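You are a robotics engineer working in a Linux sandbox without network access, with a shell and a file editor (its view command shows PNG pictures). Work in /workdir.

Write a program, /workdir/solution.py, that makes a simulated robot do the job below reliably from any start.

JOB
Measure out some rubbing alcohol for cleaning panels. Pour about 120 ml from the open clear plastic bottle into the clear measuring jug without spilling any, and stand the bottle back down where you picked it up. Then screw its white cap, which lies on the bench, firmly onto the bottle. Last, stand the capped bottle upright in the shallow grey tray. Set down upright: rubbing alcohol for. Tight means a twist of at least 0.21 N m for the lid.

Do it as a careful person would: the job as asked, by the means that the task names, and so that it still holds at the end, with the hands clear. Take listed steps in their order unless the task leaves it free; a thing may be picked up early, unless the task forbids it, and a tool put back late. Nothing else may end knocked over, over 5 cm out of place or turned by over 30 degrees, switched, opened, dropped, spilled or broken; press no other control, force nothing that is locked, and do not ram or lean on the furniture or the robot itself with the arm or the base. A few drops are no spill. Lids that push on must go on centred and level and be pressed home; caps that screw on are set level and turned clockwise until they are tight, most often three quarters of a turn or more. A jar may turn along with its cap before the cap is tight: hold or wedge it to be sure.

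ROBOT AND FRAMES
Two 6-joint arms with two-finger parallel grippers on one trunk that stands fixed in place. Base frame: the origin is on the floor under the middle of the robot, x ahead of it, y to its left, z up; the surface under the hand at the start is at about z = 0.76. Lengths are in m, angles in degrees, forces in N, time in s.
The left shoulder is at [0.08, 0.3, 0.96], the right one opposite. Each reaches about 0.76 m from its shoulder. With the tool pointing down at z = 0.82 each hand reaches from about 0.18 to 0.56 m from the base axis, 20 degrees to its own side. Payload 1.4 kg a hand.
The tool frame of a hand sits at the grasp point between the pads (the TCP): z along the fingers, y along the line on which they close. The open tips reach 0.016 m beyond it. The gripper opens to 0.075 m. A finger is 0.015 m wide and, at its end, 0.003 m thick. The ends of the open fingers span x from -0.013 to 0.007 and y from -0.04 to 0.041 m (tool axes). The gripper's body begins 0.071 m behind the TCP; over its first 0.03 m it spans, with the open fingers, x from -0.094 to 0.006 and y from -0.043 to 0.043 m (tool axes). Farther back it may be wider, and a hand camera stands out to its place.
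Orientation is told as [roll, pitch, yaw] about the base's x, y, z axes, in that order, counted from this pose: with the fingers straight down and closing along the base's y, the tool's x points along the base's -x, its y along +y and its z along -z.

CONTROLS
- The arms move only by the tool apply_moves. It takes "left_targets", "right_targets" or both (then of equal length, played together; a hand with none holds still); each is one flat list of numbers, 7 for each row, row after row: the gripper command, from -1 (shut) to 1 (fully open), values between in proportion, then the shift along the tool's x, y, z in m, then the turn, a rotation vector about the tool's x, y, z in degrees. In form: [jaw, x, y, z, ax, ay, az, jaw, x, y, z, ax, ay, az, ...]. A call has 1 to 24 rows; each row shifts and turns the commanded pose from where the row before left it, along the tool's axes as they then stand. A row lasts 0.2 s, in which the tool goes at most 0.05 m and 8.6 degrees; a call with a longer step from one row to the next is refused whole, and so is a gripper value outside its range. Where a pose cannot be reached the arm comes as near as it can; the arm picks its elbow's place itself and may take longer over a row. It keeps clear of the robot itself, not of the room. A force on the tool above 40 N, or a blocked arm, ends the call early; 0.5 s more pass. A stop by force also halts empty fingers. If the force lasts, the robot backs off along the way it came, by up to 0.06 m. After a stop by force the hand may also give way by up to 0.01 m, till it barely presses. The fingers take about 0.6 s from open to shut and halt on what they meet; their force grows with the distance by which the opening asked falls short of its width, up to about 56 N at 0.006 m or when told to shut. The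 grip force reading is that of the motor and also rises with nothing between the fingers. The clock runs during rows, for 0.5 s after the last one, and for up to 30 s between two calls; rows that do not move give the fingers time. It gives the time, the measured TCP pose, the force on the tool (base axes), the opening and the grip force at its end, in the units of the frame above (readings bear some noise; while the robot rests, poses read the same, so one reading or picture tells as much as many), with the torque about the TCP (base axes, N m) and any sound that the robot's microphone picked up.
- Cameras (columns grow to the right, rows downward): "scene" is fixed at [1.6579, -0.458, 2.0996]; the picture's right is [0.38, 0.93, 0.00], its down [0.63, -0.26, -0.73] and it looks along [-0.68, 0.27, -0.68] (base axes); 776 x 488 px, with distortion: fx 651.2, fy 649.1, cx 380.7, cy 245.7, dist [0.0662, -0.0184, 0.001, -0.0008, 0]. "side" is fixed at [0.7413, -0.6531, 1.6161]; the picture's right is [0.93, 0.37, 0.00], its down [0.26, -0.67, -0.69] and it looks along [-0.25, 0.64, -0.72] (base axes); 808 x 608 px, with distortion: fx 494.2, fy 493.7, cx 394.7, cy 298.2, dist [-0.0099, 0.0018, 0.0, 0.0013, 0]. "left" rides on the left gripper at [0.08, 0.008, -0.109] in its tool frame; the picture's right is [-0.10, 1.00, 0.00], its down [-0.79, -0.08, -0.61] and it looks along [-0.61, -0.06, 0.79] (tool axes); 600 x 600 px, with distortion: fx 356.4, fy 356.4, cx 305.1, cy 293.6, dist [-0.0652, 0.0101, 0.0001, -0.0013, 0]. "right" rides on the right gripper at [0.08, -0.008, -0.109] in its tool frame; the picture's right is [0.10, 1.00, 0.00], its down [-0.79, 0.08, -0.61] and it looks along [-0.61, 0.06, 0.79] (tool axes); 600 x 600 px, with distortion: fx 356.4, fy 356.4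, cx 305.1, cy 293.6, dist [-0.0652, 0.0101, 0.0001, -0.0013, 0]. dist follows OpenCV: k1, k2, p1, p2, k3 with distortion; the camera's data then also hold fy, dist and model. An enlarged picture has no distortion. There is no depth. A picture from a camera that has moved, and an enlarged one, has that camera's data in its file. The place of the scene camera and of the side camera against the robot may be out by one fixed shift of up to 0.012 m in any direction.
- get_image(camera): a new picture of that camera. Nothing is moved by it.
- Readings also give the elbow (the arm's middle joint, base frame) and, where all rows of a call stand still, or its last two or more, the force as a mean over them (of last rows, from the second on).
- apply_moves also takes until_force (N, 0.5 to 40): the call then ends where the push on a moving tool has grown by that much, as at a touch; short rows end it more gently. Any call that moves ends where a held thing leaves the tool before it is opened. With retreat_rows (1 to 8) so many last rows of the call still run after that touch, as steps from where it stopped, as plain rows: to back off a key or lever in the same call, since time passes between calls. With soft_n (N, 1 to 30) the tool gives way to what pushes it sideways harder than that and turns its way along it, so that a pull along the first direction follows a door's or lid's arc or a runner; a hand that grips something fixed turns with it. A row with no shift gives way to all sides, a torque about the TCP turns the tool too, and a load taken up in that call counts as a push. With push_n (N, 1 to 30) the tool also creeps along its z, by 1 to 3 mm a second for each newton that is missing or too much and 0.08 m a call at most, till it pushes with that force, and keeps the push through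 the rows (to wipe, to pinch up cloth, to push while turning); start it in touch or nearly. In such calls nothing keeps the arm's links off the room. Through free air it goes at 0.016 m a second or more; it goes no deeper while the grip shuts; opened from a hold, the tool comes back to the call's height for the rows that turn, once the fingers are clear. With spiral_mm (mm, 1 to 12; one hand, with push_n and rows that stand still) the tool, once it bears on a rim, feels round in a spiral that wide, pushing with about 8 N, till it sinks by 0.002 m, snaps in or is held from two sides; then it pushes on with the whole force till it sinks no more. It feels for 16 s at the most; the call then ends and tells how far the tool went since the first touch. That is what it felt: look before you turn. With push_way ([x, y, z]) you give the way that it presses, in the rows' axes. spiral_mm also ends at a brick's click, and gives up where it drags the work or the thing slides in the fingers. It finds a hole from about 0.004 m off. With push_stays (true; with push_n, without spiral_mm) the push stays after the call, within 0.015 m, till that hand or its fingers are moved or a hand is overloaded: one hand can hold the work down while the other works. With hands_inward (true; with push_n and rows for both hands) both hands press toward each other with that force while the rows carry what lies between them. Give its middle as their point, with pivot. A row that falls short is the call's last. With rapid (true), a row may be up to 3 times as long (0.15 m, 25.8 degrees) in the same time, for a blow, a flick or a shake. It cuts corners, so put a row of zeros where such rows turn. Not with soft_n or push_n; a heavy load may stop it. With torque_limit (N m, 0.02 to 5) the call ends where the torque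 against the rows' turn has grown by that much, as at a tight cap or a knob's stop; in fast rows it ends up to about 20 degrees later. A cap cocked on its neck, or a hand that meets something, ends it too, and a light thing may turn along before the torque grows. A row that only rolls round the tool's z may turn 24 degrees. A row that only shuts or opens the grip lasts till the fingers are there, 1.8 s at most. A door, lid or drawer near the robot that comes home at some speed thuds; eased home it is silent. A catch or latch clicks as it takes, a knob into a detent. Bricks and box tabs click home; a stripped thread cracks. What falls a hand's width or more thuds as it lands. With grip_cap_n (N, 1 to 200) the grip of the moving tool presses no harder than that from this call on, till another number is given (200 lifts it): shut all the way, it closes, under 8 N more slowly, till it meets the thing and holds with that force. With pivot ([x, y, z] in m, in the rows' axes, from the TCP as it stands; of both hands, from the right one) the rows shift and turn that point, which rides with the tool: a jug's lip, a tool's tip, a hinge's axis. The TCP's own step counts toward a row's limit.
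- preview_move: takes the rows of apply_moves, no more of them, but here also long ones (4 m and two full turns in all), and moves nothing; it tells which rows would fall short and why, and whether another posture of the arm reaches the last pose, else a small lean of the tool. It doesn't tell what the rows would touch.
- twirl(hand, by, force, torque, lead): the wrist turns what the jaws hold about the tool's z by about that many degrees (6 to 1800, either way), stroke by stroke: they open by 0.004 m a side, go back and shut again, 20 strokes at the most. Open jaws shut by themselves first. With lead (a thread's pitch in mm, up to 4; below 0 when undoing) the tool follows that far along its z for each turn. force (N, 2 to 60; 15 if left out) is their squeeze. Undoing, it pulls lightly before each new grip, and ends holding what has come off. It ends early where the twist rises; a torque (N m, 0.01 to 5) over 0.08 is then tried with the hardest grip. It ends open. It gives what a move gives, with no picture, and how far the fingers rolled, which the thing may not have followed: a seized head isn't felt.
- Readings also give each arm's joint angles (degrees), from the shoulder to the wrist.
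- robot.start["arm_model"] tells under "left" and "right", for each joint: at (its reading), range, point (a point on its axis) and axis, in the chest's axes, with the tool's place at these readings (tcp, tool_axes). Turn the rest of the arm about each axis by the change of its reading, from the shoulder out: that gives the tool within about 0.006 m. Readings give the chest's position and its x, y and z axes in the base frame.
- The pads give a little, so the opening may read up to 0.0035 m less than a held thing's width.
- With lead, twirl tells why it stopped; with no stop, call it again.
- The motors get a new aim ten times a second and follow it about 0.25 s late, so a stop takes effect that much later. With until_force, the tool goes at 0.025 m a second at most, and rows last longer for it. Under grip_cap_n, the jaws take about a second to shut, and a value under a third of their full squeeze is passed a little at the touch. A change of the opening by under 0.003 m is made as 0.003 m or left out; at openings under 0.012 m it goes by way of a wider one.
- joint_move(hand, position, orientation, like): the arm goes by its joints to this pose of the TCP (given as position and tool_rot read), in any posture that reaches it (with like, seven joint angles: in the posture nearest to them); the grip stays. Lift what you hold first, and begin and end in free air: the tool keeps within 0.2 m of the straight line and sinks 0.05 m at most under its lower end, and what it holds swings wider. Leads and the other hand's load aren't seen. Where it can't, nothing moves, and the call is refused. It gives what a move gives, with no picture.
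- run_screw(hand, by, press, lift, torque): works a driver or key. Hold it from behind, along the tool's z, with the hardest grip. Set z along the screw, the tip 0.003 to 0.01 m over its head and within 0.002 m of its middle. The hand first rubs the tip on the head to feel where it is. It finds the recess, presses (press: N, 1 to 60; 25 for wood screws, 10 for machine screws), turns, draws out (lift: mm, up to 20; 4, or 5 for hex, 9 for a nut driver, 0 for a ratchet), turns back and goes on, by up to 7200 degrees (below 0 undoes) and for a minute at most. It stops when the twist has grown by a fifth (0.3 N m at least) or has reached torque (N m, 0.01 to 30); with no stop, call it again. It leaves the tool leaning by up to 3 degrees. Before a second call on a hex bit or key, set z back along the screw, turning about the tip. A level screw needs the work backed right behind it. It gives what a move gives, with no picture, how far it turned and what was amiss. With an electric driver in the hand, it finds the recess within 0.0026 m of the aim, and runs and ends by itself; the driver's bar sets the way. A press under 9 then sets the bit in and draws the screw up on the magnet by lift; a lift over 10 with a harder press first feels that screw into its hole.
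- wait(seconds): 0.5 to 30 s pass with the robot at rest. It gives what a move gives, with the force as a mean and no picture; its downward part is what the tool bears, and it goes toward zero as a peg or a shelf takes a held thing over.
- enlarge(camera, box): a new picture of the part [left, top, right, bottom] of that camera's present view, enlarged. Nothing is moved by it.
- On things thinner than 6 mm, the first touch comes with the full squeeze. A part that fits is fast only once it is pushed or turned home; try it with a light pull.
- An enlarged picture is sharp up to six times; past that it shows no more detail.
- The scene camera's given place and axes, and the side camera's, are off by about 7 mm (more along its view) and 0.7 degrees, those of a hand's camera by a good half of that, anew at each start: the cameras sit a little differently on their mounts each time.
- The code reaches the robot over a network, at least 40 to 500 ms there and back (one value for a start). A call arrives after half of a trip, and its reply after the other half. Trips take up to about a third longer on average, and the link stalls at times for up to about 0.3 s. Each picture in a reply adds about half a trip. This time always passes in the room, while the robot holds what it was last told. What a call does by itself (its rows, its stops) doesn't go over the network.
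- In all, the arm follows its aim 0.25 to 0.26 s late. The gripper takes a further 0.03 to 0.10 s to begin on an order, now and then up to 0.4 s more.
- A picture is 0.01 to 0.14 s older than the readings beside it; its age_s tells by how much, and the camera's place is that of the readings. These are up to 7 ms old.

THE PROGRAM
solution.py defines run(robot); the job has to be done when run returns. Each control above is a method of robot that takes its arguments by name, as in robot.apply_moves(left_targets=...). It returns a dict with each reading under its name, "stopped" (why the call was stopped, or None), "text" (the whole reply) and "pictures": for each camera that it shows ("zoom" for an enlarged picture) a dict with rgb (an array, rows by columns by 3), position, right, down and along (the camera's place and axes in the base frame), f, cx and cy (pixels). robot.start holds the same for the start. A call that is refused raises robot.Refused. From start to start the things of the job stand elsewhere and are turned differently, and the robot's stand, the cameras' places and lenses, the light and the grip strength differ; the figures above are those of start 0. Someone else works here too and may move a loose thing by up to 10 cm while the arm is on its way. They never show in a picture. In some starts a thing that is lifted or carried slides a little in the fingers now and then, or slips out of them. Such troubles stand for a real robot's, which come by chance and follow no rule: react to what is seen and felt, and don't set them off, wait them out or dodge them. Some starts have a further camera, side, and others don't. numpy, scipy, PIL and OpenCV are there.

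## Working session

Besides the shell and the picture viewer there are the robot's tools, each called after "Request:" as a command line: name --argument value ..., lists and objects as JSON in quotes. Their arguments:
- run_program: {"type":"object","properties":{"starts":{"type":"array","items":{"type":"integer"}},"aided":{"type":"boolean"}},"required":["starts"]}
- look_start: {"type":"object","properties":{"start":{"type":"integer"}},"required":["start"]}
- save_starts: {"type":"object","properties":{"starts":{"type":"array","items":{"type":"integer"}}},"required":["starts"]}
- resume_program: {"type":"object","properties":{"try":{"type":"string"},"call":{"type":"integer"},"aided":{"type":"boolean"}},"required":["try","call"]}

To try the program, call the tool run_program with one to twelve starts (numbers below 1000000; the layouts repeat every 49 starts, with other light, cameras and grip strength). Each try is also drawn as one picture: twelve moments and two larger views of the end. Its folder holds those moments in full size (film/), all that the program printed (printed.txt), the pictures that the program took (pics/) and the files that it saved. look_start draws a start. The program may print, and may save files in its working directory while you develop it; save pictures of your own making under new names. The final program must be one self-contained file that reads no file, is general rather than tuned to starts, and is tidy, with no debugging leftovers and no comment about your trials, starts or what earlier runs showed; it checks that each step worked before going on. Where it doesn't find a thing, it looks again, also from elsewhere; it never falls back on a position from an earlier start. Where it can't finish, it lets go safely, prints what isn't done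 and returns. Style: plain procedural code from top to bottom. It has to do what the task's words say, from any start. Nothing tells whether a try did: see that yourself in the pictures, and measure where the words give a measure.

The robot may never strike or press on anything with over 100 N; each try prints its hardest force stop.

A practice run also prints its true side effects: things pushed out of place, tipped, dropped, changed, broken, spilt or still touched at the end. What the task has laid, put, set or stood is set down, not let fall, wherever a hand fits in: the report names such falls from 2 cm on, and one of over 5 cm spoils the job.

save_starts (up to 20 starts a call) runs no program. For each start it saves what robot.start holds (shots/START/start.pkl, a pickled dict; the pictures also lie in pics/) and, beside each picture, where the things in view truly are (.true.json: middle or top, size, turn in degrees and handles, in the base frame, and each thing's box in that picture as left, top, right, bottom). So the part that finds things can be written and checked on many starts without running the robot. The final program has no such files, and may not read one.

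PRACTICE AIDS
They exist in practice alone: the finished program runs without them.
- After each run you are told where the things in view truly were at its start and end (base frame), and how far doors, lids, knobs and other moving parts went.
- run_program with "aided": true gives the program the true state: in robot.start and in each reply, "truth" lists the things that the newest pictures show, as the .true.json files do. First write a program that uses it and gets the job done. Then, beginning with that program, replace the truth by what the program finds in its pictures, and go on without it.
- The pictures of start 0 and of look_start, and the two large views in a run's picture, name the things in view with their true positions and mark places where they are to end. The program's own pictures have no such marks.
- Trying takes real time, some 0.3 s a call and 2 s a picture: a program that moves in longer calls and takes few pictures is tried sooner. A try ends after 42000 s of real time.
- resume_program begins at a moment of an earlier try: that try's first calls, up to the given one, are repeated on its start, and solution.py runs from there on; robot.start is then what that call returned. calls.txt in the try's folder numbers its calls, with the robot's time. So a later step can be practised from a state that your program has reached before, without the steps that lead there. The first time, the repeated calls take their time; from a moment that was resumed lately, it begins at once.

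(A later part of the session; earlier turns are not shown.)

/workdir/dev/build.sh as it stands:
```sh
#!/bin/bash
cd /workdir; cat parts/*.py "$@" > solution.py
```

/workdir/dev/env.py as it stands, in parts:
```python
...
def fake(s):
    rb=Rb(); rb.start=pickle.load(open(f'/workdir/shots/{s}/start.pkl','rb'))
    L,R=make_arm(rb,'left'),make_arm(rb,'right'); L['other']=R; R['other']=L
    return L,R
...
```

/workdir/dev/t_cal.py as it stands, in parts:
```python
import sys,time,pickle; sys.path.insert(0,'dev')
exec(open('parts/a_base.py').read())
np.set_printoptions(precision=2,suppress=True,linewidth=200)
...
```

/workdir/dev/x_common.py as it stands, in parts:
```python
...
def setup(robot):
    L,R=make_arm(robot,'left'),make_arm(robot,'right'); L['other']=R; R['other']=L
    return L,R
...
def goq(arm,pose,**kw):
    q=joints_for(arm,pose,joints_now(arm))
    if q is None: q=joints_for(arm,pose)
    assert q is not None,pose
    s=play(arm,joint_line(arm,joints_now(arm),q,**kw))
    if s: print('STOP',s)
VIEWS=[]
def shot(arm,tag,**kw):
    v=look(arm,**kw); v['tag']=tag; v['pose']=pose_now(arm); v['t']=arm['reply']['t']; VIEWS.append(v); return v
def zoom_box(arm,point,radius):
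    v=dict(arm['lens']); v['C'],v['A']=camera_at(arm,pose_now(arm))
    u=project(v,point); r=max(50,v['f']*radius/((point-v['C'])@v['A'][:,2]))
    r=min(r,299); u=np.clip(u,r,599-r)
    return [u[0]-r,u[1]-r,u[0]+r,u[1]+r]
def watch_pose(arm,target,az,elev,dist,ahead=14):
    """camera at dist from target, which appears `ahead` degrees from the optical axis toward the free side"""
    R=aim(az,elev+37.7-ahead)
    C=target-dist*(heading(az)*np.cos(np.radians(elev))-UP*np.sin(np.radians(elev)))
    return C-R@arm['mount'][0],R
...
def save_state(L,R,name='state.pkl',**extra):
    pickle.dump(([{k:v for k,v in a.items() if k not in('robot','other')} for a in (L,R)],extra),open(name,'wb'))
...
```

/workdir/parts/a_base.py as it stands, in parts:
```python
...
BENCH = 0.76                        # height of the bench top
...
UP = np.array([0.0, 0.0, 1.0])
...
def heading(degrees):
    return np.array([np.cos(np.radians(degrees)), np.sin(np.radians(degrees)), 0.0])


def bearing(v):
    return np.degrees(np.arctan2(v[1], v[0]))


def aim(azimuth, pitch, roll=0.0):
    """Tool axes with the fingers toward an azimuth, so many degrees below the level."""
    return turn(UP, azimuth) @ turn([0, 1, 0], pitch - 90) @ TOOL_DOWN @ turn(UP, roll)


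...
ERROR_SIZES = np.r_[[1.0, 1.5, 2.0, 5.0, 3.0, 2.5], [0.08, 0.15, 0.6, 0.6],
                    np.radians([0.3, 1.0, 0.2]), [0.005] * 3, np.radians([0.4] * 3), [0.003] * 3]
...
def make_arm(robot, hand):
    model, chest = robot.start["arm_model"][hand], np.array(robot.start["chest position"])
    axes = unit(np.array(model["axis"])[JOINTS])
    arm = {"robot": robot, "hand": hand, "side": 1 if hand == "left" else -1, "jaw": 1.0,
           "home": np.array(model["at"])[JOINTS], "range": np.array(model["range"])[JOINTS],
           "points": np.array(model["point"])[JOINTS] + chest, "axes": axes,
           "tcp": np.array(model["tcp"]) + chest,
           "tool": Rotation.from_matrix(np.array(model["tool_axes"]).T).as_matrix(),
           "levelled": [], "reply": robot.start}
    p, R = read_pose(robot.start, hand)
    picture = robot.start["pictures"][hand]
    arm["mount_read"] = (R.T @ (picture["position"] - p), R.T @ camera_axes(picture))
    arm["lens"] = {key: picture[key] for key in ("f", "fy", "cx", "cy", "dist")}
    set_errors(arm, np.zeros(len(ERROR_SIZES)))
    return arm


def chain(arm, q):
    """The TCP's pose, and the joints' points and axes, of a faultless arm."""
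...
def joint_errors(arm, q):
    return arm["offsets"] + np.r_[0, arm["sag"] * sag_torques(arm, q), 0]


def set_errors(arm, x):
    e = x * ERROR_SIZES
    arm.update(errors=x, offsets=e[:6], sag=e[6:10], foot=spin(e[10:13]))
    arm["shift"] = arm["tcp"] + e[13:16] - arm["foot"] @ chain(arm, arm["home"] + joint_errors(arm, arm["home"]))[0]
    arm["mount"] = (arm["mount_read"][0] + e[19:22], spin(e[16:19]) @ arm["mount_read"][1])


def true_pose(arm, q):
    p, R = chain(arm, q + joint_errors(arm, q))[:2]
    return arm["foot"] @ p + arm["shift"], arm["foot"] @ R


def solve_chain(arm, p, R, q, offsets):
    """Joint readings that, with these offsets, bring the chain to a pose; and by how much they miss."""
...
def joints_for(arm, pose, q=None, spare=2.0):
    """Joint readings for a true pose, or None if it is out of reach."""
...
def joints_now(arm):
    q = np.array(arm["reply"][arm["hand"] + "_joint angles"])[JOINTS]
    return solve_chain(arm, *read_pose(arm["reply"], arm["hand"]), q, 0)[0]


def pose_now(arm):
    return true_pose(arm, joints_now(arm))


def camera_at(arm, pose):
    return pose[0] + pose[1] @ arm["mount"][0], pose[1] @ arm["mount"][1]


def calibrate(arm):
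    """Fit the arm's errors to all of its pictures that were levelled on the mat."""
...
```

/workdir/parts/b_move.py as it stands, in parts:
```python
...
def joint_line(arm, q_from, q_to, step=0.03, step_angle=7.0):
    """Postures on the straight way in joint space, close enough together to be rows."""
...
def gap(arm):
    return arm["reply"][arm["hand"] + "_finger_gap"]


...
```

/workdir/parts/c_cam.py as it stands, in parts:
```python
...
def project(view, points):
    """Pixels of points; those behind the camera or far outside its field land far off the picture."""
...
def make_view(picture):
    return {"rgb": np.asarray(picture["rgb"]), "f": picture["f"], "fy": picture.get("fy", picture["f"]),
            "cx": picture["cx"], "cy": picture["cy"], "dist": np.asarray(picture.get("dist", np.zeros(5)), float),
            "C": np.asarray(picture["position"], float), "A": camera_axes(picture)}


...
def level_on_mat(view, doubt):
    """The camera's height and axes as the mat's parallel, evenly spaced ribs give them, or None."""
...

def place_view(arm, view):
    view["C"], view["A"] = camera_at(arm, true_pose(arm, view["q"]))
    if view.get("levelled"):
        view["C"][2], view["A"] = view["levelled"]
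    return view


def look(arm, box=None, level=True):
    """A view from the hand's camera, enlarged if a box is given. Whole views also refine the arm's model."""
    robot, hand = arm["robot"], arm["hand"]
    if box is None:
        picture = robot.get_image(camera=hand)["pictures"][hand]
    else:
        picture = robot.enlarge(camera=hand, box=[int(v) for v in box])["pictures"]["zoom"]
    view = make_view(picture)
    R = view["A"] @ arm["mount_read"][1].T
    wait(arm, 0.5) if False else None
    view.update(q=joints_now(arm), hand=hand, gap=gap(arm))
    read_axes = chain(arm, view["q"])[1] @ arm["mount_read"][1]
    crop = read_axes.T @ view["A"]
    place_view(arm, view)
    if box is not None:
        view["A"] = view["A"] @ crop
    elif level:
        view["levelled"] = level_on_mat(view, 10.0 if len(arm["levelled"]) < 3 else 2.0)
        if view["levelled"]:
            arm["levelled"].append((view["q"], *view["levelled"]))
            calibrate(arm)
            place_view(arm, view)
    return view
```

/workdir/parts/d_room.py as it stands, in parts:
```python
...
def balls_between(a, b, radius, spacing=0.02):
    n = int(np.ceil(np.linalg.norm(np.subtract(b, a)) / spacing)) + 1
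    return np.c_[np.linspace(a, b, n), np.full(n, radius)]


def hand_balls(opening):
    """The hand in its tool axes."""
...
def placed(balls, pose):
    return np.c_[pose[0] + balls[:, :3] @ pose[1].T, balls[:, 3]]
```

```bash
cd /workdir && cut -c1-260 runs/012*/printed.txt | head -n -12
```

```text
left True [ 0.1911 -0.0796  0.2817  1.6424  1.9179 -1.6525]
left True [ 0.1571  0.279   0.2489  1.6953  1.9286 -1.5868]
left True [-0.6182  0.3109  0.3393  2.2669  1.6202 -2.3178]
left True [ 0.076   1.1457  0.125   1.3353  2.1423 -1.678 ]
right True [-0.1811 -0.4705 -0.7958 -4.9714 -0.529   1.4293]
right True [-0.0631  0.9231 -1.1863 -6.3147 -0.5803  1.7588]
right True [-0.9357  1.6986 -1.2557 -7.1033 -0.8721  0.7739]
right True [-0.1522  0.8964 -0.9212 -6.6491 -0.5611  1.5558]
in 45.7 [0.4717 0.0827 0.8478] az 43 gap 0.0749 0.0 [-2.8, -2.3, 0.9] [0.09, -0.05, -0.03] o 0.05 B ([0.474, 0.085, 0.839], 0, -140.0) C ([0.48, -0.03, 0.768], 0, -90.0) 50.0 None []
shut 48.7 [0.4716 0.0845 0.8485] az 43 gap 0.0598 22.0 [-0.9, -1.7, 1.3] [-0.03, 0.05, -0.05] o 0.03 B ([0.475, 0.084, 0.839], 1, -140.0) C ([0.48, -0.03, 0.768], 0, -90.0) 50.0 None []
lift 51.4 [0.4643 0.0769 0.893 ] az 43 gap 0.0598 21.4 [0.1, 0.5, -4.7] [0.07, -0.05, 0.03] o 0.02 B ([0.467, 0.076, 0.882], 4, -139.0) C ([0.48, -0.03, 0.768], 0, -90.0) 49.0 None []
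parked 55.9 [ 0.4011 -0.1758  0.9119] az 69 gap 0.0598 21.1 [-1.9, 2.0, -3.9] [-0.07, -0.01, -0.1] o 0.02 B ([0.402, -0.168, 0.902], 4, -113.0) C ([0.48, -0.03, 0.768], 0, -90.0) 23.0 None []
in 73.7 [ 0.4754 -0.027   0.7788] az -38 gap 0.055 0.0 [-4.3, 4.1, 0.4] [-0.11, -0.04, -0.02] o -0.05 B ([0.403, -0.169, 0.903], 4, -113.0) C ([0.48, -0.03, 0.768], 0, -90.0) 23.0 None []
shut 77.4 [ 0.4753 -0.0264  0.7785] az -38 gap 0.0307 16.4 [0.6, -0.2, 1.0] [0.04, 0.08, -0.02] o -0.05 B ([0.403, -0.169, 0.903], 4, -113.0) C ([0.479, -0.031, 0.768], 0, -90.0) 23.0 None []
up 83.0 [0.3616 0.0469 1.0429] az -50 gap 0.0307 16.7 [0.2, -1.2, -1.8] [-0.06, -0.01, 0.04] o -0.05 B ([0.403, -0.169, 0.903], 4, -113.0) C ([0.361, 0.042, 1.031], 0, -101.0) 12.0 None []
there 89.3 [ 0.4007 -0.0019  0.9099] az 100 gap 0.0598 22.0 [3.7, -0.6, -2.2] [-0.07, 0.1, -0.04] o 0.05 B ([0.398, 0.002, 0.899], 2, -83.0) C ([0.361, 0.042, 1.032], 0, -101.0) 342.0 None []
over 94.1 [0.3969 0.003  1.0157] az -50 gap 0.0307 16.6 [1.2, -0.3, 1.4] [0.01, 0.04, -0.01] o -0.04 B ([0.398, 0.002, 0.899], 2, -83.0) C ([0.397, -0.001, 1.005], 0, -102.0) 341.0 None []
h 0.018 97.7 [0.398  0.0047 1.0069] az -50 gap 0.0307 16.4 [2.0, -2.7, 3.4] [0.06, 0.12, 0.05] o -0.01 B ([0.398, 0.002, 0.899], 2, -83.0) C ([0.397, 0.0, 0.996], 0, -102.0) 341.0 None []
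h 0.014 99.2 [0.399  0.006  1.0034] az -50 gap 0.0307 16.8 [0.9, -1.3, 2.4] [0.09, 0.06, 0.12] o -0.01 B ([0.398, 0.002, 0.899], 2, -83.0) C ([0.398, 0.001, 0.993], 0, -102.0) 341.0 None []
h 0.012 100.4 [0.3995 0.0076 0.9996] az -50 gap 0.0307 16.4 [2.8, -1.3, 2.4] [0.07, 0.05, 0.01] o 0.03 B ([0.398, 0.002, 0.899], 2, -83.0) C ([0.399, 0.002, 0.988], 1, -102.0) 341.0 None []
h 0.010 101.8 [0.3988 0.0081 0.998 ] az -50 gap 0.0307 16.6 [2.1, -3.5, 2.1] [0.05, 0.06, 0.02] o 0.0 B ([0.398, 0.002, 0.899], 2, -83.0) C ([0.398, 0.003, 0.987], 1, -102.0) 341.0 None []
h 0.008 102.8 [0.3986 0.0076 0.9975] az -50 gap 0.0307 16.5 [-0.2, -0.9, 0.5] [0.04, -0.05, 0.04] o -0.04 B ([0.398, 0.002, 0.899], 2, -83.0) C ([0.398, 0.003, 0.986], 0, -102.0) 341.0 None []
h 0.005 104.0 [0.3996 0.0072 0.9971] az -50 gap 0.0307 16.8 [3.6, -3.6, 2.6] [0.1, 0.06, 0.05] o -0.02 B ([0.398, 0.002, 0.899], 2, -83.0) C ([0.399, 0.002, 0.986], 0, -102.0) 341.0 None []
h 0.002 106.1 [0.3995 0.0054 0.995 ] az -50 gap 0.0307 16.8 [1.5, -0.7, 4.0] [0.07, 0.08, -0.02] o 0.03 B ([0.397, 0.001, 0.897], 2, -83.0) C ([0.4, 0.001, 0.984], 1, -102.0) 341.0 None []
h -0.001 107.9 [0.3998 0.0036 0.9933] az -50 gap 0.0307 16.4 [2.7, -1.5, 5.1] [0.05, 0.12, -0.04] o 0.04 B ([0.399, 0.001, 0.896], 2, -83.0) C ([0.401, 0.0, 0.983], 1, -101.0) 342.0 None []
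h -0.003 109.9 [0.4002 0.0028 0.9903] az -50 gap 0.0307 16.8 [2.0, -1.2, 5.1] [0.01, 0.08, -0.01] o 0.0 B ([0.399, -0.001, 0.893], 1, -83.0) C ([0.402, -0.001, 0.98], 2, -101.0) 342.0 None []
h -0.004 112.1 [0.4001 0.002  0.9865] az -50 gap 0.0307 15.9 [0.1, 0.0, 5.7] [0.02, 0.05, 0.06] o 0.03 B ([0.399, -0.003, 0.89], 1, -84.0) C ([0.402, -0.002, 0.977], 2, -102.0) 342.0 None []
turn 114.8 [0.4002 0.0043 0.9764] az -70 gap 0.0307 16.4 [-5.8, 1.9, -0.2] [-0.03, 0.0, 0.11] o -0.08 B ([0.397, -0.002, 0.89], 1, -83.0) C ([0.398, -0.002, 0.967], 1, -121.0) 322.0 None []
turn 117.0 [0.4013 0.0044 0.976 ] az -90 gap 0.0307 16.9 [-3.7, 2.0, 1.8] [-0.08, 0.18, 0.09] o -0.01 B ([0.396, -0.001, 0.889], 1, -82.0) C ([0.397, -0.002, 0.967], 1, -141.0) 301.0 None []
turn 119.2 [0.4023 0.0056 0.975 ] az -110 gap 0.0307 17.7 [-4.4, 0.8, 0.3] [0.01, 0.25, 0.13] o -0.03 B ([0.395, 0.0, 0.889], 0, -82.0) C ([0.395, 0.001, 0.966], 0, -161.0) 281.0 None []
open 121.0 [0.3976 0.011  0.9636] az -110 gap 0.0438 0.4 [-1.9, 1.5, -0.7] [-0.09, 0.04, 0.03] o -0.03 B ([0.393, 0.002, 0.891], 1, -82.0) C ([0.394, 0.001, 0.968], 1, -161.0) 281.0 None []
regrip 129.8 [0.3913 0.0065 0.9813] az -50 gap 0.0307 25.9 [3.5, -2.4, 1.4] [0.09, 0.13, 0.05] o -0.04 B ([0.393, 0.002, 0.893], 1, -81.0) C ([0.394, 0.001, 0.97], 1, -161.0) 280.0 None []
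turn 132.0 [0.3937 0.0084 0.9836] az -69 gap 0.0307 26.2 [-4.9, 1.3, -3.9] [-0.04, 0.01, 0.14] o -0.04 B ([0.393, 0.004, 0.896], 2, -81.0) C ([0.393, 0.001, 0.973], 2, -180.0) 261.0 None []
turn 134.3 [0.3971 0.0085 0.9843] az -89 gap 0.0307 26.2 [4.4, -1.3, 2.1] [0.02, 0.19, 0.02] o -0.03 B ([0.394, 0.004, 0.897], 2, -81.0) C ([0.393, 0.001, 0.973], 2, 160.0) 241.0 None []
turn 136.6 [0.4006 0.0083 0.9838] az -109 gap 0.0307 26.0 [-4.2, 1.8, -3.1] [0.06, 0.19, 0.05] o -0.01 B ([0.394, 0.005, 0.897], 2, -80.0) C ([0.393, 0.002, 0.973], 2, 141.0) 221.0 None []
open 138.4 [0.3991 0.008  0.9845] az -110 gap 0.0435 0.1 [-3.0, 0.5, -1.2] [0.02, -0.06, 0.05] o 0.05 B ([0.393, 0.004, 0.897], 2, -81.0) C ([0.393, 0.002, 0.973], 2, 140.0) 221.0 None []
regrip 144.9 [0.3911 0.0071 0.9841] az -50 gap 0.0307 26.2 [2.8, -1.0, 0.5] [0.03, -0.01, -0.05] o 0.03 B ([0.393, 0.004, 0.897], 2, -81.0) C ([0.393, 0.002, 0.974], 2, 140.0) 221.0 None []
turn 147.9 [0.3926 0.0094 0.9851] az -68 gap 0.0307 25.7 [-2.4, 1.9, -0.3] [-0.05, 0.1, 0.11] o 0.0 B ([0.392, 0.005, 0.899], 2, -80.0) C ([0.392, 0.003, 0.975], 2, 122.0) 202.0 None []
turn 150.1 [0.3966 0.0105 0.9849] az -89 gap 0.0307 25.7 [-6.6, 3.3, 0.0] [-0.03, -0.01, 0.12] o -0.01 B ([0.393, 0.005, 0.899], 2, -80.0) C ([0.392, 0.003, 0.975], 2, 101.0) 181.0 None []
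turn 152.3 [0.3997 0.0087 0.9847] az -109 gap 0.0307 25.8 [-4.7, 2.5, -0.4] [0.03, 0.09, 0.06] o -0.01 B ([0.393, 0.005, 0.899], 2, -80.0) C ([0.392, 0.003, 0.975], 2, 81.0) 161.0 None []
open 154.2 [0.3972 0.0093 0.9851] az -109 gap 0.0435 0.0 [-3.0, 0.5, -1.7] [0.06, -0.06, 0.07] o 0.06 B ([0.393, 0.005, 0.899], 1, -80.0) C ([0.392, 0.003, 0.975], 1, 81.0) 161.0 None []
regrip 162.5 [0.3888 0.0089 0.9857] az -50 gap 0.0304 27.2 [1.5, -1.3, 0.1] [-0.01, 0.03, 0.04] o 0.01 B ([0.392, 0.005, 0.9], 2, -80.0) C ([0.392, 0.003, 0.975], 2, 81.0) 161.0 None []
turn 164.7 [0.3909 0.0115 0.9875] az -68 gap 0.0304 26.8 [-3.0, 1.6, -4.2] [-0.11, -0.05, 0.13] o -0.02 B ([0.391, 0.007, 0.902], 2, -80.0) C ([0.391, 0.004, 0.977], 2, 62.0) 142.0 None []
```

```bash
cd /workdir
python3 dev/vw.py 012 5 390 8:27 -1
```

```text
(no output)
```

View /workdir/v/a.png

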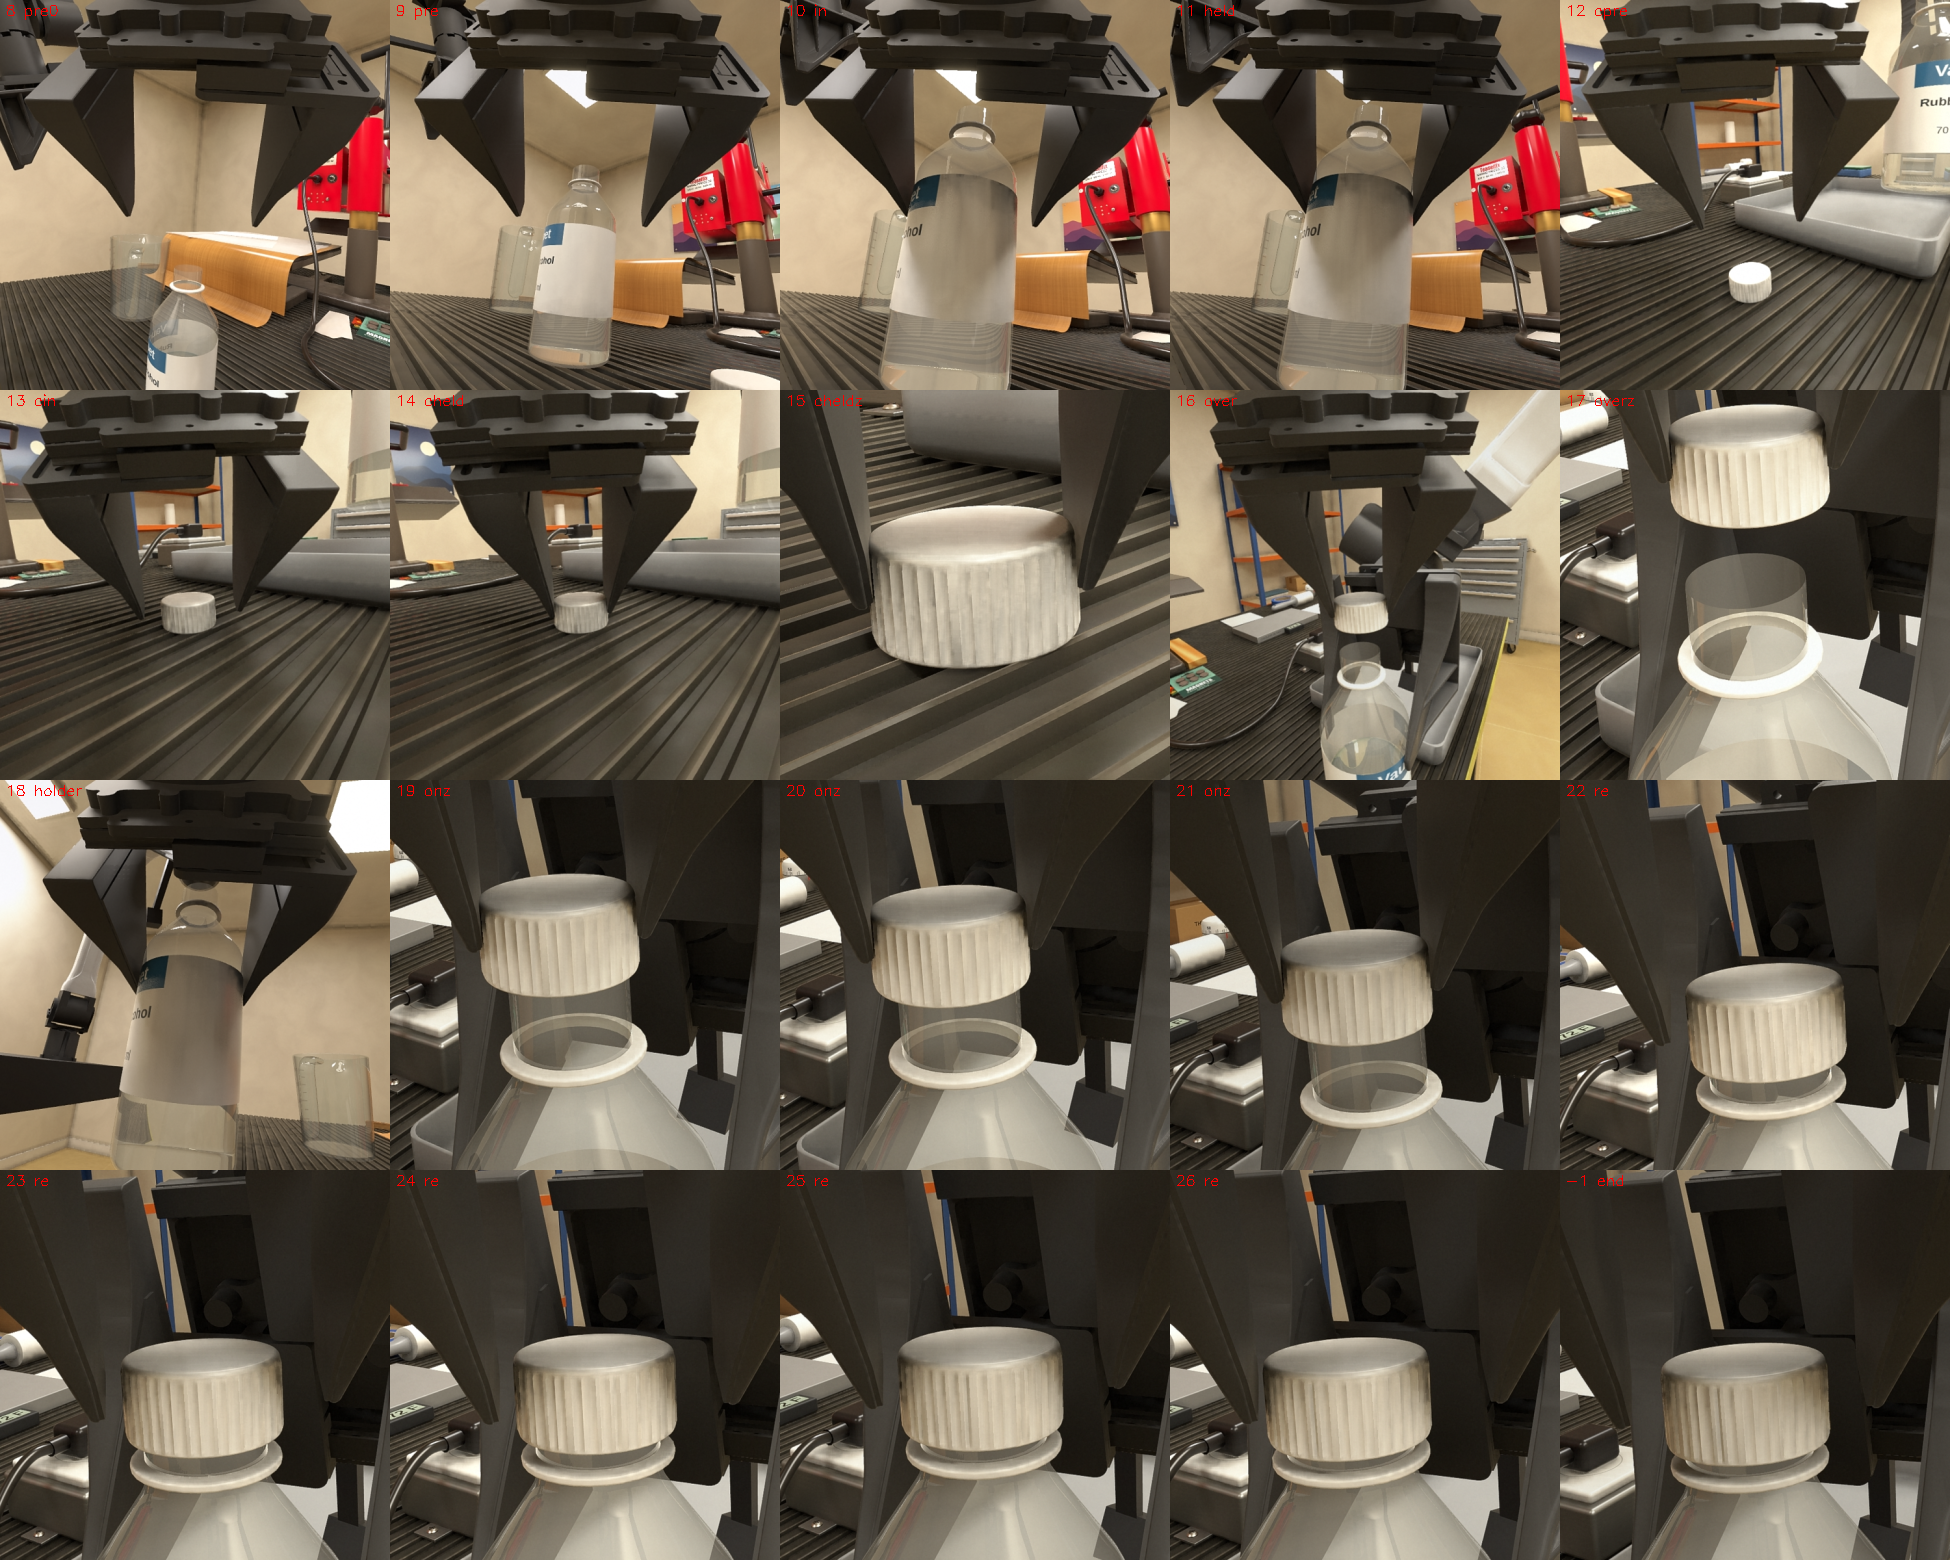

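```bash
cd /workdir && python3 - <<'EOF'
import re
s=open('parts/c_cam.py').read()
i=s.index('def place_view')
s=s[:i]+'''def place_view(arm, view):
    """Give a view the place that the arm's model, as it now stands, finds for it."""
    C, A = camera_at(arm, true_pose(arm, view["q"]))
    view["C"], view["A"] = C + A @ view["offset"], A @ view["crop"]
    if view.get("levelled"):
        view["C"][2], view["A"] = view["levelled"]
    return view


def look(arm, box=None, level=True):
    """A view from the hand's camera, enlarged if a box is given. Whole views also refine the arm's model."""
    robot, hand, q = arm["robot"], arm["hand"], joints_now(arm)
    shift, axes = arm["mount_read"]
    if box is None:
        view = make_view(robot.get_image(camera=hand)["pictures"][hand])
        R = view["A"] @ axes.T
        q = solve_chain(arm, view["C"] - R @ shift, R, q, 0)[0]
    else:
        view = make_view(robot.enlarge(camera=hand, box=[int(v) for v in box])["pictures"]["zoom"])
    p, R = chain(arm, q)[:2]
    view.update(q=q, hand=hand, offset=(view["C"] - p - R @ shift) @ R @ axes, crop=(R @ axes).T @ view["A"])
    place_view(arm, view)
    if box is None and level:
        view["levelled"] = level_on_mat(view, 10.0 if len(arm["levelled"]) < 3 else 2.0)
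        if view["levelled"]:
            arm["levelled"].append((q, *view["levelled"]))
            calibrate(arm)
            place_view(arm, view)
    view["free"] = free_pixels(view, np.vstack([robot_balls(arm, q), robot_balls(arm["other"])]))
    return view


def look_closely(arm, point, radius):
    """An enlarged view of a ball of this radius round a point."""
    C, A = camera_at(arm, pose_now(arm))
    half = np.clip(arm["lens"]["f"] * radius / ((point - C) @ A[:, 2]), 50, 280)
    u, v = np.clip(project({**arm["lens"], "C": C, "A": A}, point), half, arm["width"] - 1 - half)
    return look(arm, [u - half, v - half, u + half, v + half])


def free_pixels(view, balls):
    """Which pixels the robot doesn't cover."""
    free = np.full(view["rgb"].shape[:2], 255, np.uint8)
    depths = (balls[:, :3] - view["C"]) @ view["A"][:, 2]
    for (u, v), depth, radius in zip(project(view, balls[:, :3]), depths, balls[:, 3]):
        if depth > 0.02 and u > -4000:
            cv2.circle(free, (int(u), int(v)), int(view["f"] * (radius + 0.004) / depth), 0, -1)
    return free
'''
open('parts/c_cam.py','w').write(s)
s=open('parts/a_base.py').read()
s=s.replace('''"levelled": [], "reply": robot.start}''','''"levelled": [], "load": np.zeros((0, 4)), "reply": robot.start}''')
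s=s.replace('''    set_errors(arm, np.zeros(len(ERROR_SIZES)))''','''    arm["width"] = len(picture["rgb"])
    set_errors(arm, np.zeros(len(ERROR_SIZES)))''')
open('parts/a_base.py','w').write(s)
EOF
cat >> parts/d_room.py <<'EOF'


def robot_balls(arm, q=None, opening=None):
    """An arm with its hand and what it holds, in a posture or as it stands."""
    q = joints_now(arm) if q is None else q
    p, R, points, axes = chain(arm, q + joint_errors(arm, q))
    hand = np.vstack([hand_balls(gap(arm) if opening is None else opening), arm["load"]])
    balls = np.vstack([balls_between(points[1], points[2], 0.042, 0.04), balls_between(points[2], points[3], 0.04, 0.03),
                       balls_between(points[3], points[4] + 0.028 * axes[4], 0.04, 0.03), placed(hand, (p, R))])
    return placed(balls, (arm["shift"], arm["foot"]))
EOF
cat > dev/x8.py <<'EOF'
SURVEY=(((.36,.30,1.05),0,70,0),((.42,.42,1.04),15,65,60),((.46,.10,1.04),-30,55,-60),((.38,.14,1.04),-35,62,0))
def run(robot):
  L,R=setup(robot)
  try:
    T={t['name'][:4].strip():t for t in robot.start['truth'] if 'centre' in t and 'size' in t}
    for arm in (L,R):
        p,Rr=pose_now(arm); goq(arm,(p+.14*UP,aim(bearing(p-arm['points'][0]),62)))
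    for arm in (L,R):
        s=arm['side']
        for p,az,pitch,roll in SURVEY:
            goq(arm,(np.array(p)*[1,s,1],aim(az*s,pitch,roll*s))); v=shot(arm,'cal')
        goq(arm,(np.array([.45,.40*s,1.12]),aim(40*s,12))); shot(arm,'fingers',level=False)
        goq(arm,(np.array([.33,.3*s,1.05]),aim(-20*s,65))); shot(arm,'rest')
    b=np.array(T['rubb']['centre']); j=np.array(T['meas']['centre'])-0.016*heading(T['meas']['yaw']); j[2]=BENCH
    az=bearing(b-[.06,.3,0])
    W=next(W for W in (watch_pose(L,b,az,el,dd,20) for el in (40,30,20) for dd in np.arange(.30,.5,.02)) if joints_for(L,W) is not None and W[0][2]>.96); goq(L,W); shot(L,'peek')
    goq(L,(np.array([.33,.3,1.05]),aim(-20,65)))
    W=next(W for W in (watch_pose(R,j+0.02*UP,bearing(j-[.25,-.3,0]),24,dd,27) for dd in np.arange(.42,.8,.02)) if joints_for(R,W) is not None and W[0][2]>.965); goq(R,W); shot(R,'watch'); shot(R,'jugz',box=zoom_box(R,j+0.07*UP,0.12))
    save_state(L,R,truth=T)
  finally:
    for v in VIEWS: v['rgb']=cv2.imencode('.png',v['rgb'])[1].tobytes()
    pickle.dump(VIEWS,open('views.pkl','wb'))
EOF
cat > dev/t_sv.py <<'EOF'
exec(open('/workdir/dev/env.py').read())
SURVEY=(((.36,.30,1.05),0,70,0),((.42,.42,1.04),15,65,60),((.46,.10,1.04),-30,55,-60),((.38,.14,1.04),-35,62,0),((.45,.4,1.12),40,12,0),((.33,.3,1.05),-20,65,0))
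L,R=fake(0); q=L['home']
for p,az,pitch,roll in SURVEY:
    q2=joints_for(L,(np.array(p),aim(az,pitch,roll)),q); print(q2, q2 is not None and min((robot_balls(L,x)@[0,0,1,-1]).min() for x in [q]+joint_line(L,q,q2)[:]), q2 is not None and min((robot_balls(L,x)[20:]@[0,0,1,-1]).min() for x in joint_line(L,q,q2))); q=q2 if q2 is not None else q
w=[]
for s in range(49):
  for arm in fake(s):
    p,Rr=pose_now(arm); q=joints_for(arm,(p+.14*UP,aim(bearing(p-arm['points'][0]),62)))
    P=np.array([true_pose(arm,x)[0]-p for x in joint_line(arm,arm['home'],q,.01,2)]); w.append(np.hypot(*P[P[:,2]<.05,:2].T).max())
print(max(w))
EOF
python3 dev/t_sv.py; dev/build.sh dev/x_common.py dev/x8.py
```

```text
[ 0.0132 -0.8649 89.2535 71.6083 90.0071  0.0043] 0.8779034711339948 0.9052381132960492
[-12.301    6.3854  87.1617  61.4761  91.1448 -57.5615] 0.9179999999999999 1.0093938495841188
[20.0258 13.7486 82.4181 49.2382 84.2999 51.7947] 0.9179999999999999 1.0031065142738889
[25.5377  3.7791 88.6394 59.904  85.5759 -8.3796] 0.9179999999999999 1.005430633942928
[ -0.272  -15.6284 118.6937   2.3797 128.6956   9.7978] 0.9179999999999999 1.0225704275097232
[ -2.446  -11.0183  99.1056  68.5919  80.7158 -20.5338] 0.9179999999999999 1.0273841991524253
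0.009487948457881954
```

Request:
run_program --starts '[1,4,10,11,19,22,31,35,40,46,56,57]' --aided true

```text
start 1: the program ran to its end; ended at 63 s after 32 calls; force stops 0; side effects: none; picture: runs/013_start1/film.png
truly, at the start (base frame, m): rubbing alcohol bottle middle [0.604, -0.034, 0.839], turned 32.0 degrees; measuring jug middle [0.521, 0.322, 0.832], turned 162.0 degrees; tray for finished work top [0.489, -0.359, 0.764], turned 6.0 degrees; tray for finished work middle [0.489, -0.359, 0.777], turned 6.0 degrees; lid middle [0.48, -0.03, 0.768], turned -90.0 degrees; press plug middle [0.715, -0.25, 0.814], turned -180.0 degrees
truly, at the end (base frame, m): rubbing alcohol bottle middle [0.604, -0.034, 0.839], turned 32.0 degrees; measuring jug middle [0.521, 0.322, 0.832], turned 162.0 degrees; tray for finished work top [0.489, -0.359, 0.764], turned 6.0 degrees; lid middle [0.48, -0.03, 0.768], turned -90.0 degrees; press cord middle [0.788, 0.034, 0.855]

start 4: the program ran to its end; ended at 57 s after 32 calls; force stops 0; side effects: none; picture: runs/013_start4/film.png
truly, at the start (base frame, m): rubbing alcohol bottle middle [0.574, -0.137, 0.839], turned 137.0 degrees; measuring jug middle [0.513, 0.181, 0.832], turned 39.0 degrees; tray for finished work top [0.459, -0.577, 0.764], turned -85.0 degrees; tray for finished work middle [0.459, -0.577, 0.777], turned -85.0 degrees; lid middle [0.48, 0.02, 0.768], turned -90.0 degrees; press plug middle [0.715, -0.2, 0.814], turned -180.0 degrees; press cord middle [0.788, 0.084, 0.855]
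truly, at the end (base frame, m): rubbing alcohol bottle middle [0.574, -0.137, 0.839], turned 137.0 degrees; measuring jug middle [0.513, 0.181, 0.832], turned 39.0 degrees; tray for finished work top [0.459, -0.577, 0.764], turned -85.0 degrees; lid middle [0.48, 0.02, 0.768], turned -90.0 degrees; press plug middle [0.715, -0.2, 0.814], turned -180.0 degrees

start 10: the program ran to its end; ended at 51 s after 32 calls; force stops 0; side effects: none; picture: runs/013_start10/film.png
truly, at the start (base frame, m): rubbing alcohol bottle middle [0.551, -0.114, 0.839], turned -138.0 degrees; measuring jug middle [0.407, 0.128, 0.832], turned -87.0 degrees; tray for finished work top [0.443, -0.412, 0.764], turned 170.0 degrees; tray for finished work middle [0.443, -0.412, 0.777], turned 170.0 degrees; press plug middle [0.665, -0.25, 0.814], turned -180.0 degrees; lid middle [0.43, -0.03, 0.768], turned -90.0 degrees; press cord middle [0.738, 0.034, 0.855]
truly, at the end (base frame, m): rubbing alcohol bottle middle [0.551, -0.114, 0.839], turned -138.0 degrees; measuring jug middle [0.407, 0.128, 0.832], turned -87.0 degrees; tray for finished work top [0.443, -0.412, 0.764], turned 170.0 degrees; lid middle [0.43, -0.03, 0.768], turned -90.0 degrees; tray for finished work middle [0.443, -0.412, 0.777], turned 170.0 degrees; press plug middle [0.665, -0.25, 0.814], turned -180.0 degrees

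start 11: the program ran to its end; ended at 66 s after 32 calls; force stops 0; side effects: none; picture: runs/013_start11/film.png
truly, at the start (base frame, m): rubbing alcohol bottle middle [0.653, -0.089, 0.839], turned 46.0 degrees; measuring jug middle [0.583, 0.266, 0.832], turned -50.0 degrees; tray for finished work top [0.582, -0.338, 0.764], turned 106.0 degrees; tray for finished work middle [0.582, -0.338, 0.777], turned 106.0 degrees; lid middle [0.58, -0.08, 0.768], turned -90.0 degrees; press plug middle [0.815, -0.3, 0.814], turned -180.0 degrees
truly, at the end (base frame, m): rubbing alcohol bottle middle [0.653, -0.089, 0.839], turned 46.0 degrees; measuring jug middle [0.583, 0.266, 0.832], turned -50.0 degrees; tray for finished work top [0.582, -0.338, 0.764], turned 106.0 degrees; lid middle [0.58, -0.08, 0.768], turned -90.0 degrees; tray for finished work middle [0.582, -0.338, 0.777], turned 106.0 degrees

start 19: the program ran to its end; ended at 60 s after 32 calls; force stops 0; side effects: none; picture: runs/013_start19/film.png
truly, at the start (base frame, m): rubbing alcohol bottle middle [0.468, -0.277, 0.839], turned -148.0 degrees; measuring jug middle [0.393, 0.134, 0.832], turned 44.0 degrees; tray for finished work top [0.448, -0.526, 0.764], turned 97.0 degrees; tray for finished work middle [0.448, -0.526, 0.777], turned 97.0 degrees; tongs arm middle [0.704, 0.518, 0.767], turned to 0.0 degrees (shut -6.0, open 0.0); lid middle [0.38, -0.08, 0.768], turned -90.0 degrees; bamboo tongs middle [0.71, 0.527, 0.767], turned 147.0 degrees; dog transfer middle [0.804, 0.298, 0.887], its own corners [[0.689, 0.38, 0.89], [0.776, 0.159, 0.887], [0.919, 0.215, 0.887], [0.833, 0.436, 0.887]], 100% lying open; long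 non-stick sheet middle [0.82, 0.288, 0.862], its own corners [[0.616, 0.48, 0.764], [0.616, 0.096, 0.764], [1.083, 0.096, 0.886], [1.083, 0.48, 0.884]], 85% lying open; sponge middle [0.6, -0.76, 0.776]; press cord middle [0.688, -0.016, 0.855]; short non-stick sheet middle [0.842, 0.261, 0.874], its own corners [[0.669, 0.453, 0.78], [0.669, 0.069, 0.78], [1.086, 0.069, 0.886], [1.086, 0.453, 0.886]], 86% lying open
truly, at the end (base frame, m): rubbing alcohol bottle middle [0.468, -0.277, 0.839], turned -148.0 degrees; measuring jug middle [0.393, 0.134, 0.832], turned 44.0 degrees; tray for finished work top [0.448, -0.526, 0.764], turned 97.0 degrees; lid middle [0.38, -0.08, 0.768], turned -90.0 degrees; press plug middle [0.615, -0.3, 0.814], turned -180.0 degrees; press cord middle [0.688, -0.016, 0.855]
truly, parts that move: tongs arm turns from -6 (shut) to 0 (open) degrees: 0 at the start, 0 to 0 on the way, 0 at the end

start 22: the program ran to its end; ended at 50 s after 32 calls; force stops 0; side effects: none; picture: runs/013_start22/film.png
truly, at the start (base frame, m): rubbing alcohol bottle middle [0.452, 0.025, 0.839], turned 107.0 degrees; measuring jug middle [0.357, 0.225, 0.832], turned -176.0 degrees; tray for finished work top [0.416, -0.298, 0.764], turned 94.0 degrees; tray for finished work middle [0.416, -0.298, 0.777], turned 94.0 degrees; press plug middle [0.615, -0.2, 0.814], turned -180.0 degrees; press cord middle [0.688, 0.084, 0.855]; lid middle [0.38, 0.02, 0.768], turned -90.0 degrees; dog transfer middle [0.804, 0.398, 0.887], its own corners [[0.689, 0.48, 0.89], [0.776, 0.259, 0.887], [0.919, 0.315, 0.887], [0.833, 0.536, 0.887]], 100% lying open; long non-stick sheet middle [0.82, 0.388, 0.862], its own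 corners [[0.616, 0.58, 0.764], [0.616, 0.196, 0.764], [1.083, 0.196, 0.886], [1.083, 0.58, 0.884]], 85% lying open; torn paper scrap middle [0.769, 0.104, 0.76], its own corners [[0.698, 0.128, 0.76], [0.721, 0.064, 0.76], [0.833, 0.094, 0.76], [0.828, 0.132, 0.76]], 100% lying open; short non-stick sheet middle [0.842, 0.361, 0.874], its own corners [[0.669, 0.553, 0.78], [0.669, 0.169, 0.78], [1.086, 0.169, 0.886], [1.086, 0.553, 0.886]], 86% lying open; printed metal plaque middle [0.807, 0.056, 0.761], turned -88.0 degrees; sponge middle [0.6, -0.66, 0.776]; butcher paper middle [0.91, 0.401, 0.887], its own corners [[0.698, 0.597, 0.888], [0.729, 0.169, 0.889], [1.106, 0.208, 0.887], [1.096, 0.631, 0.873]], 100% lying open; magnet pack middle [0.8, 0.025, 0.765], turned -89.0 degrees
truly, at the end (base frame, m): rubbing alcohol bottle middle [0.452, 0.025, 0.839], turned 107.0 degrees; measuring jug middle [0.357, 0.225, 0.832], turned -176.0 degrees; tray for finished work top [0.416, -0.298, 0.764], turned 94.0 degrees; lid middle [0.38, 0.02, 0.768], turned -90.0 degrees; tray for finished work middle [0.416, -0.298, 0.777], turned 94.0 degrees; press plug middle [0.615, -0.2, 0.814], turned -180.0 degrees; press cord middle [0.688, 0.084, 0.855]
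truly, parts that move: tongs arm turns from -6 (shut) to 0 (open) degrees: 0 at the start, 0 to 0 on the way, 0 at the end; breaker reset button slides from 0 (shut) to 4 (open) mm: -0 at the start, -0 to -0 on the way, -0 at the end

start 31: the program ran to its end; ended at 51 s after 32 calls; force stops 0; side effects: none; picture: runs/013_start31/film.png
truly, at the start (base frame, m): rubbing alcohol bottle middle [0.549, 0.043, 0.839], turned -11.0 degrees; measuring jug middle [0.417, 0.449, 0.832], turned 156.0 degrees; tray for finished work top [0.445, -0.331, 0.764], turned 97.0 degrees; tray for finished work middle [0.445, -0.331, 0.777], turned 97.0 degrees; press plug middle [0.665, -0.2, 0.814], turned -180.0 degrees; lid middle [0.43, 0.02, 0.768], turned -90.0 degrees; press cord middle [0.738, 0.084, 0.855]
truly, at the end (base frame, m): rubbing alcohol bottle middle [0.549, 0.043, 0.839], turned -11.0 degrees; measuring jug middle [0.417, 0.449, 0.832], turned 156.0 degrees; tray for finished work top [0.445, -0.331, 0.764], turned 97.0 degrees; lid middle [0.43, 0.02, 0.768], turned -90.0 degrees; press cord middle [0.738, 0.084, 0.855]

start 35: the program ran to its end; ended at 52 s after 32 calls; force stops 0; side effects: none; picture: runs/013_start35/film.png
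truly, at the start (base frame, m): rubbing alcohol bottle middle [0.522, -0.2, 0.839], turned -8.0 degrees; measuring jug middle [0.585, 0.019, 0.832], turned -93.0 degrees; tray for finished work top [0.467, -0.442, 0.764], turned 91.0 degrees; tray for finished work middle [0.467, -0.442, 0.777], turned 91.0 degrees; lid middle [0.48, -0.03, 0.768], turned -90.0 degrees; press plug middle [0.715, -0.25, 0.814], turned -180.0 degrees
truly, at the end (base frame, m): rubbing alcohol bottle middle [0.522, -0.2, 0.839], turned -8.0 degrees; measuring jug middle [0.585, 0.019, 0.832], turned -93.0 degrees; tray for finished work top [0.467, -0.442, 0.764], turned 91.0 degrees; lid middle [0.48, -0.03, 0.768], turned -90.0 degrees; tray for finished work middle [0.467, -0.442, 0.777], turned 91.0 degrees; press plug middle [0.715, -0.25, 0.814], turned -180.0 degrees

start 40: the program ran to its end; ended at 53 s after 32 calls; force stops 0; side effects: none; picture: runs/013_start40/film.png
truly, at the start (base frame, m): rubbing alcohol bottle middle [0.522, 0.037, 0.839], turned -24.0 degrees; measuring jug middle [0.452, 0.187, 0.832], turned 81.0 degrees; tray for finished work top [0.416, -0.154, 0.764], turned 175.0 degrees; tray for finished work middle [0.416, -0.154, 0.777], turned 175.0 degrees; press plug middle [0.665, -0.2, 0.814], turned -180.0 degrees; lid middle [0.43, 0.02, 0.768], turned -90.0 degrees; press cord middle [0.738, 0.084, 0.855]; sponge middle [0.65, -0.66, 0.776]
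truly, at the end (base frame, m): rubbing alcohol bottle middle [0.522, 0.037, 0.839], turned -24.0 degrees; measuring jug middle [0.452, 0.187, 0.832], turned 81.0 degrees; tray for finished work top [0.416, -0.154, 0.764], turned 175.0 degrees; tray for finished work middle [0.416, -0.154, 0.777], turned 175.0 degrees; lid middle [0.43, 0.02, 0.768], turned -90.0 degrees; press plug middle [0.665, -0.2, 0.814], turned -180.0 degrees

start 46: the program ran to its end; ended at 54 s after 32 calls; force stops 0; side effects: none; picture: runs/013_start46/film.png
truly, at the start (base frame, m): rubbing alcohol bottle middle [0.559, 0.067, 0.839], turned -90.0 degrees; measuring jug middle [0.423, 0.234, 0.832], turned -94.0 degrees; tray for finished work top [0.426, -0.27, 0.764], turned -71.0 degrees; tray for finished work middle [0.426, -0.27, 0.777], turned -71.0 degrees; press plug middle [0.665, -0.25, 0.814], turned -180.0 degrees; lid middle [0.43, -0.03, 0.768], turned -90.0 degrees; press cord middle [0.738, 0.034, 0.855]
truly, at the end (base frame, m): rubbing alcohol bottle middle [0.559, 0.067, 0.839], turned -90.0 degrees; measuring jug middle [0.423, 0.234, 0.832], turned -94.0 degrees; tray for finished work top [0.426, -0.27, 0.764], turned -71.0 degrees; lid middle [0.43, -0.03, 0.768], turned -90.0 degrees; tray for finished work middle [0.426, -0.27, 0.777], turned -71.0 degrees; press cord middle [0.738, 0.034, 0.855]; press plug middle [0.665, -0.25, 0.814], turned -180.0 degrees

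start 56: the program ran to its end; ended at 49 s after 32 calls; force stops 0; side effects: none; picture: runs/013_start56/film.png
truly, at the start (base frame, m): rubbing alcohol bottle middle [0.43, 0.156, 0.839], turned 79.0 degrees; measuring jug middle [0.511, 0.431, 0.832], turned 2.0 degrees; tray for finished work top [0.396, -0.273, 0.764], turned 84.0 degrees; tray for finished work middle [0.396, -0.273, 0.777], turned 84.0 degrees; press plug middle [0.665, -0.25, 0.814], turned -180.0 degrees; lid middle [0.43, -0.03, 0.768], turned -90.0 degrees; press cord middle [0.738, 0.034, 0.855]
truly, at the end (base frame, m): rubbing alcohol bottle middle [0.43, 0.156, 0.839], turned 79.0 degrees; measuring jug middle [0.511, 0.431, 0.832], turned 2.0 degrees; tray for finished work top [0.396, -0.273, 0.764], turned 84.0 degrees; lid middle [0.43, -0.03, 0.768], turned -90.0 degrees; press cord middle [0.738, 0.034, 0.855]

start 57: the program ran to its end; ended at 52 s after 32 calls; force stops 0; side effects: none; picture: runs/013_start57/film.png
truly, at the start (base frame, m): rubbing alcohol bottle middle [0.574, -0.028, 0.839], turned -64.0 degrees; measuring jug middle [0.523, 0.311, 0.832], turned 0.0 degrees; tray for finished work top [0.623, -0.277, 0.764], turned -92.0 degrees; lid middle [0.53, 0.17, 0.768], turned -90.0 degrees; tray for finished work middle [0.623, -0.277, 0.777], turned -92.0 degrees; sponge middle [0.75, -0.51, 0.776]; press cord middle [0.838, 0.234, 0.855]; press plug middle [0.765, -0.05, 0.814], turned -180.0 degrees
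truly, at the end (base frame, m): rubbing alcohol bottle middle [0.574, -0.028, 0.839], turned -64.0 degrees; measuring jug middle [0.523, 0.311, 0.832], turned 0.0 degrees; tray for finished work top [0.623, -0.277, 0.764], turned -92.0 degrees; lid middle [0.53, 0.17, 0.768], turned -90.0 degrees; press plug middle [0.765, -0.05, 0.814], turned -180.0 degrees
```

```bash
cd /workdir && ls runs
```

```text
004_start0
005_start0
005_start3
006_start0
007_start0
008_start2
009_start0
010_start0
011_start7
012_start0
013_start1
013_start10
013_start11
013_start19
013_start22
013_start31
013_start35
013_start4
013_start40
013_start46
013_start56
013_start57
```

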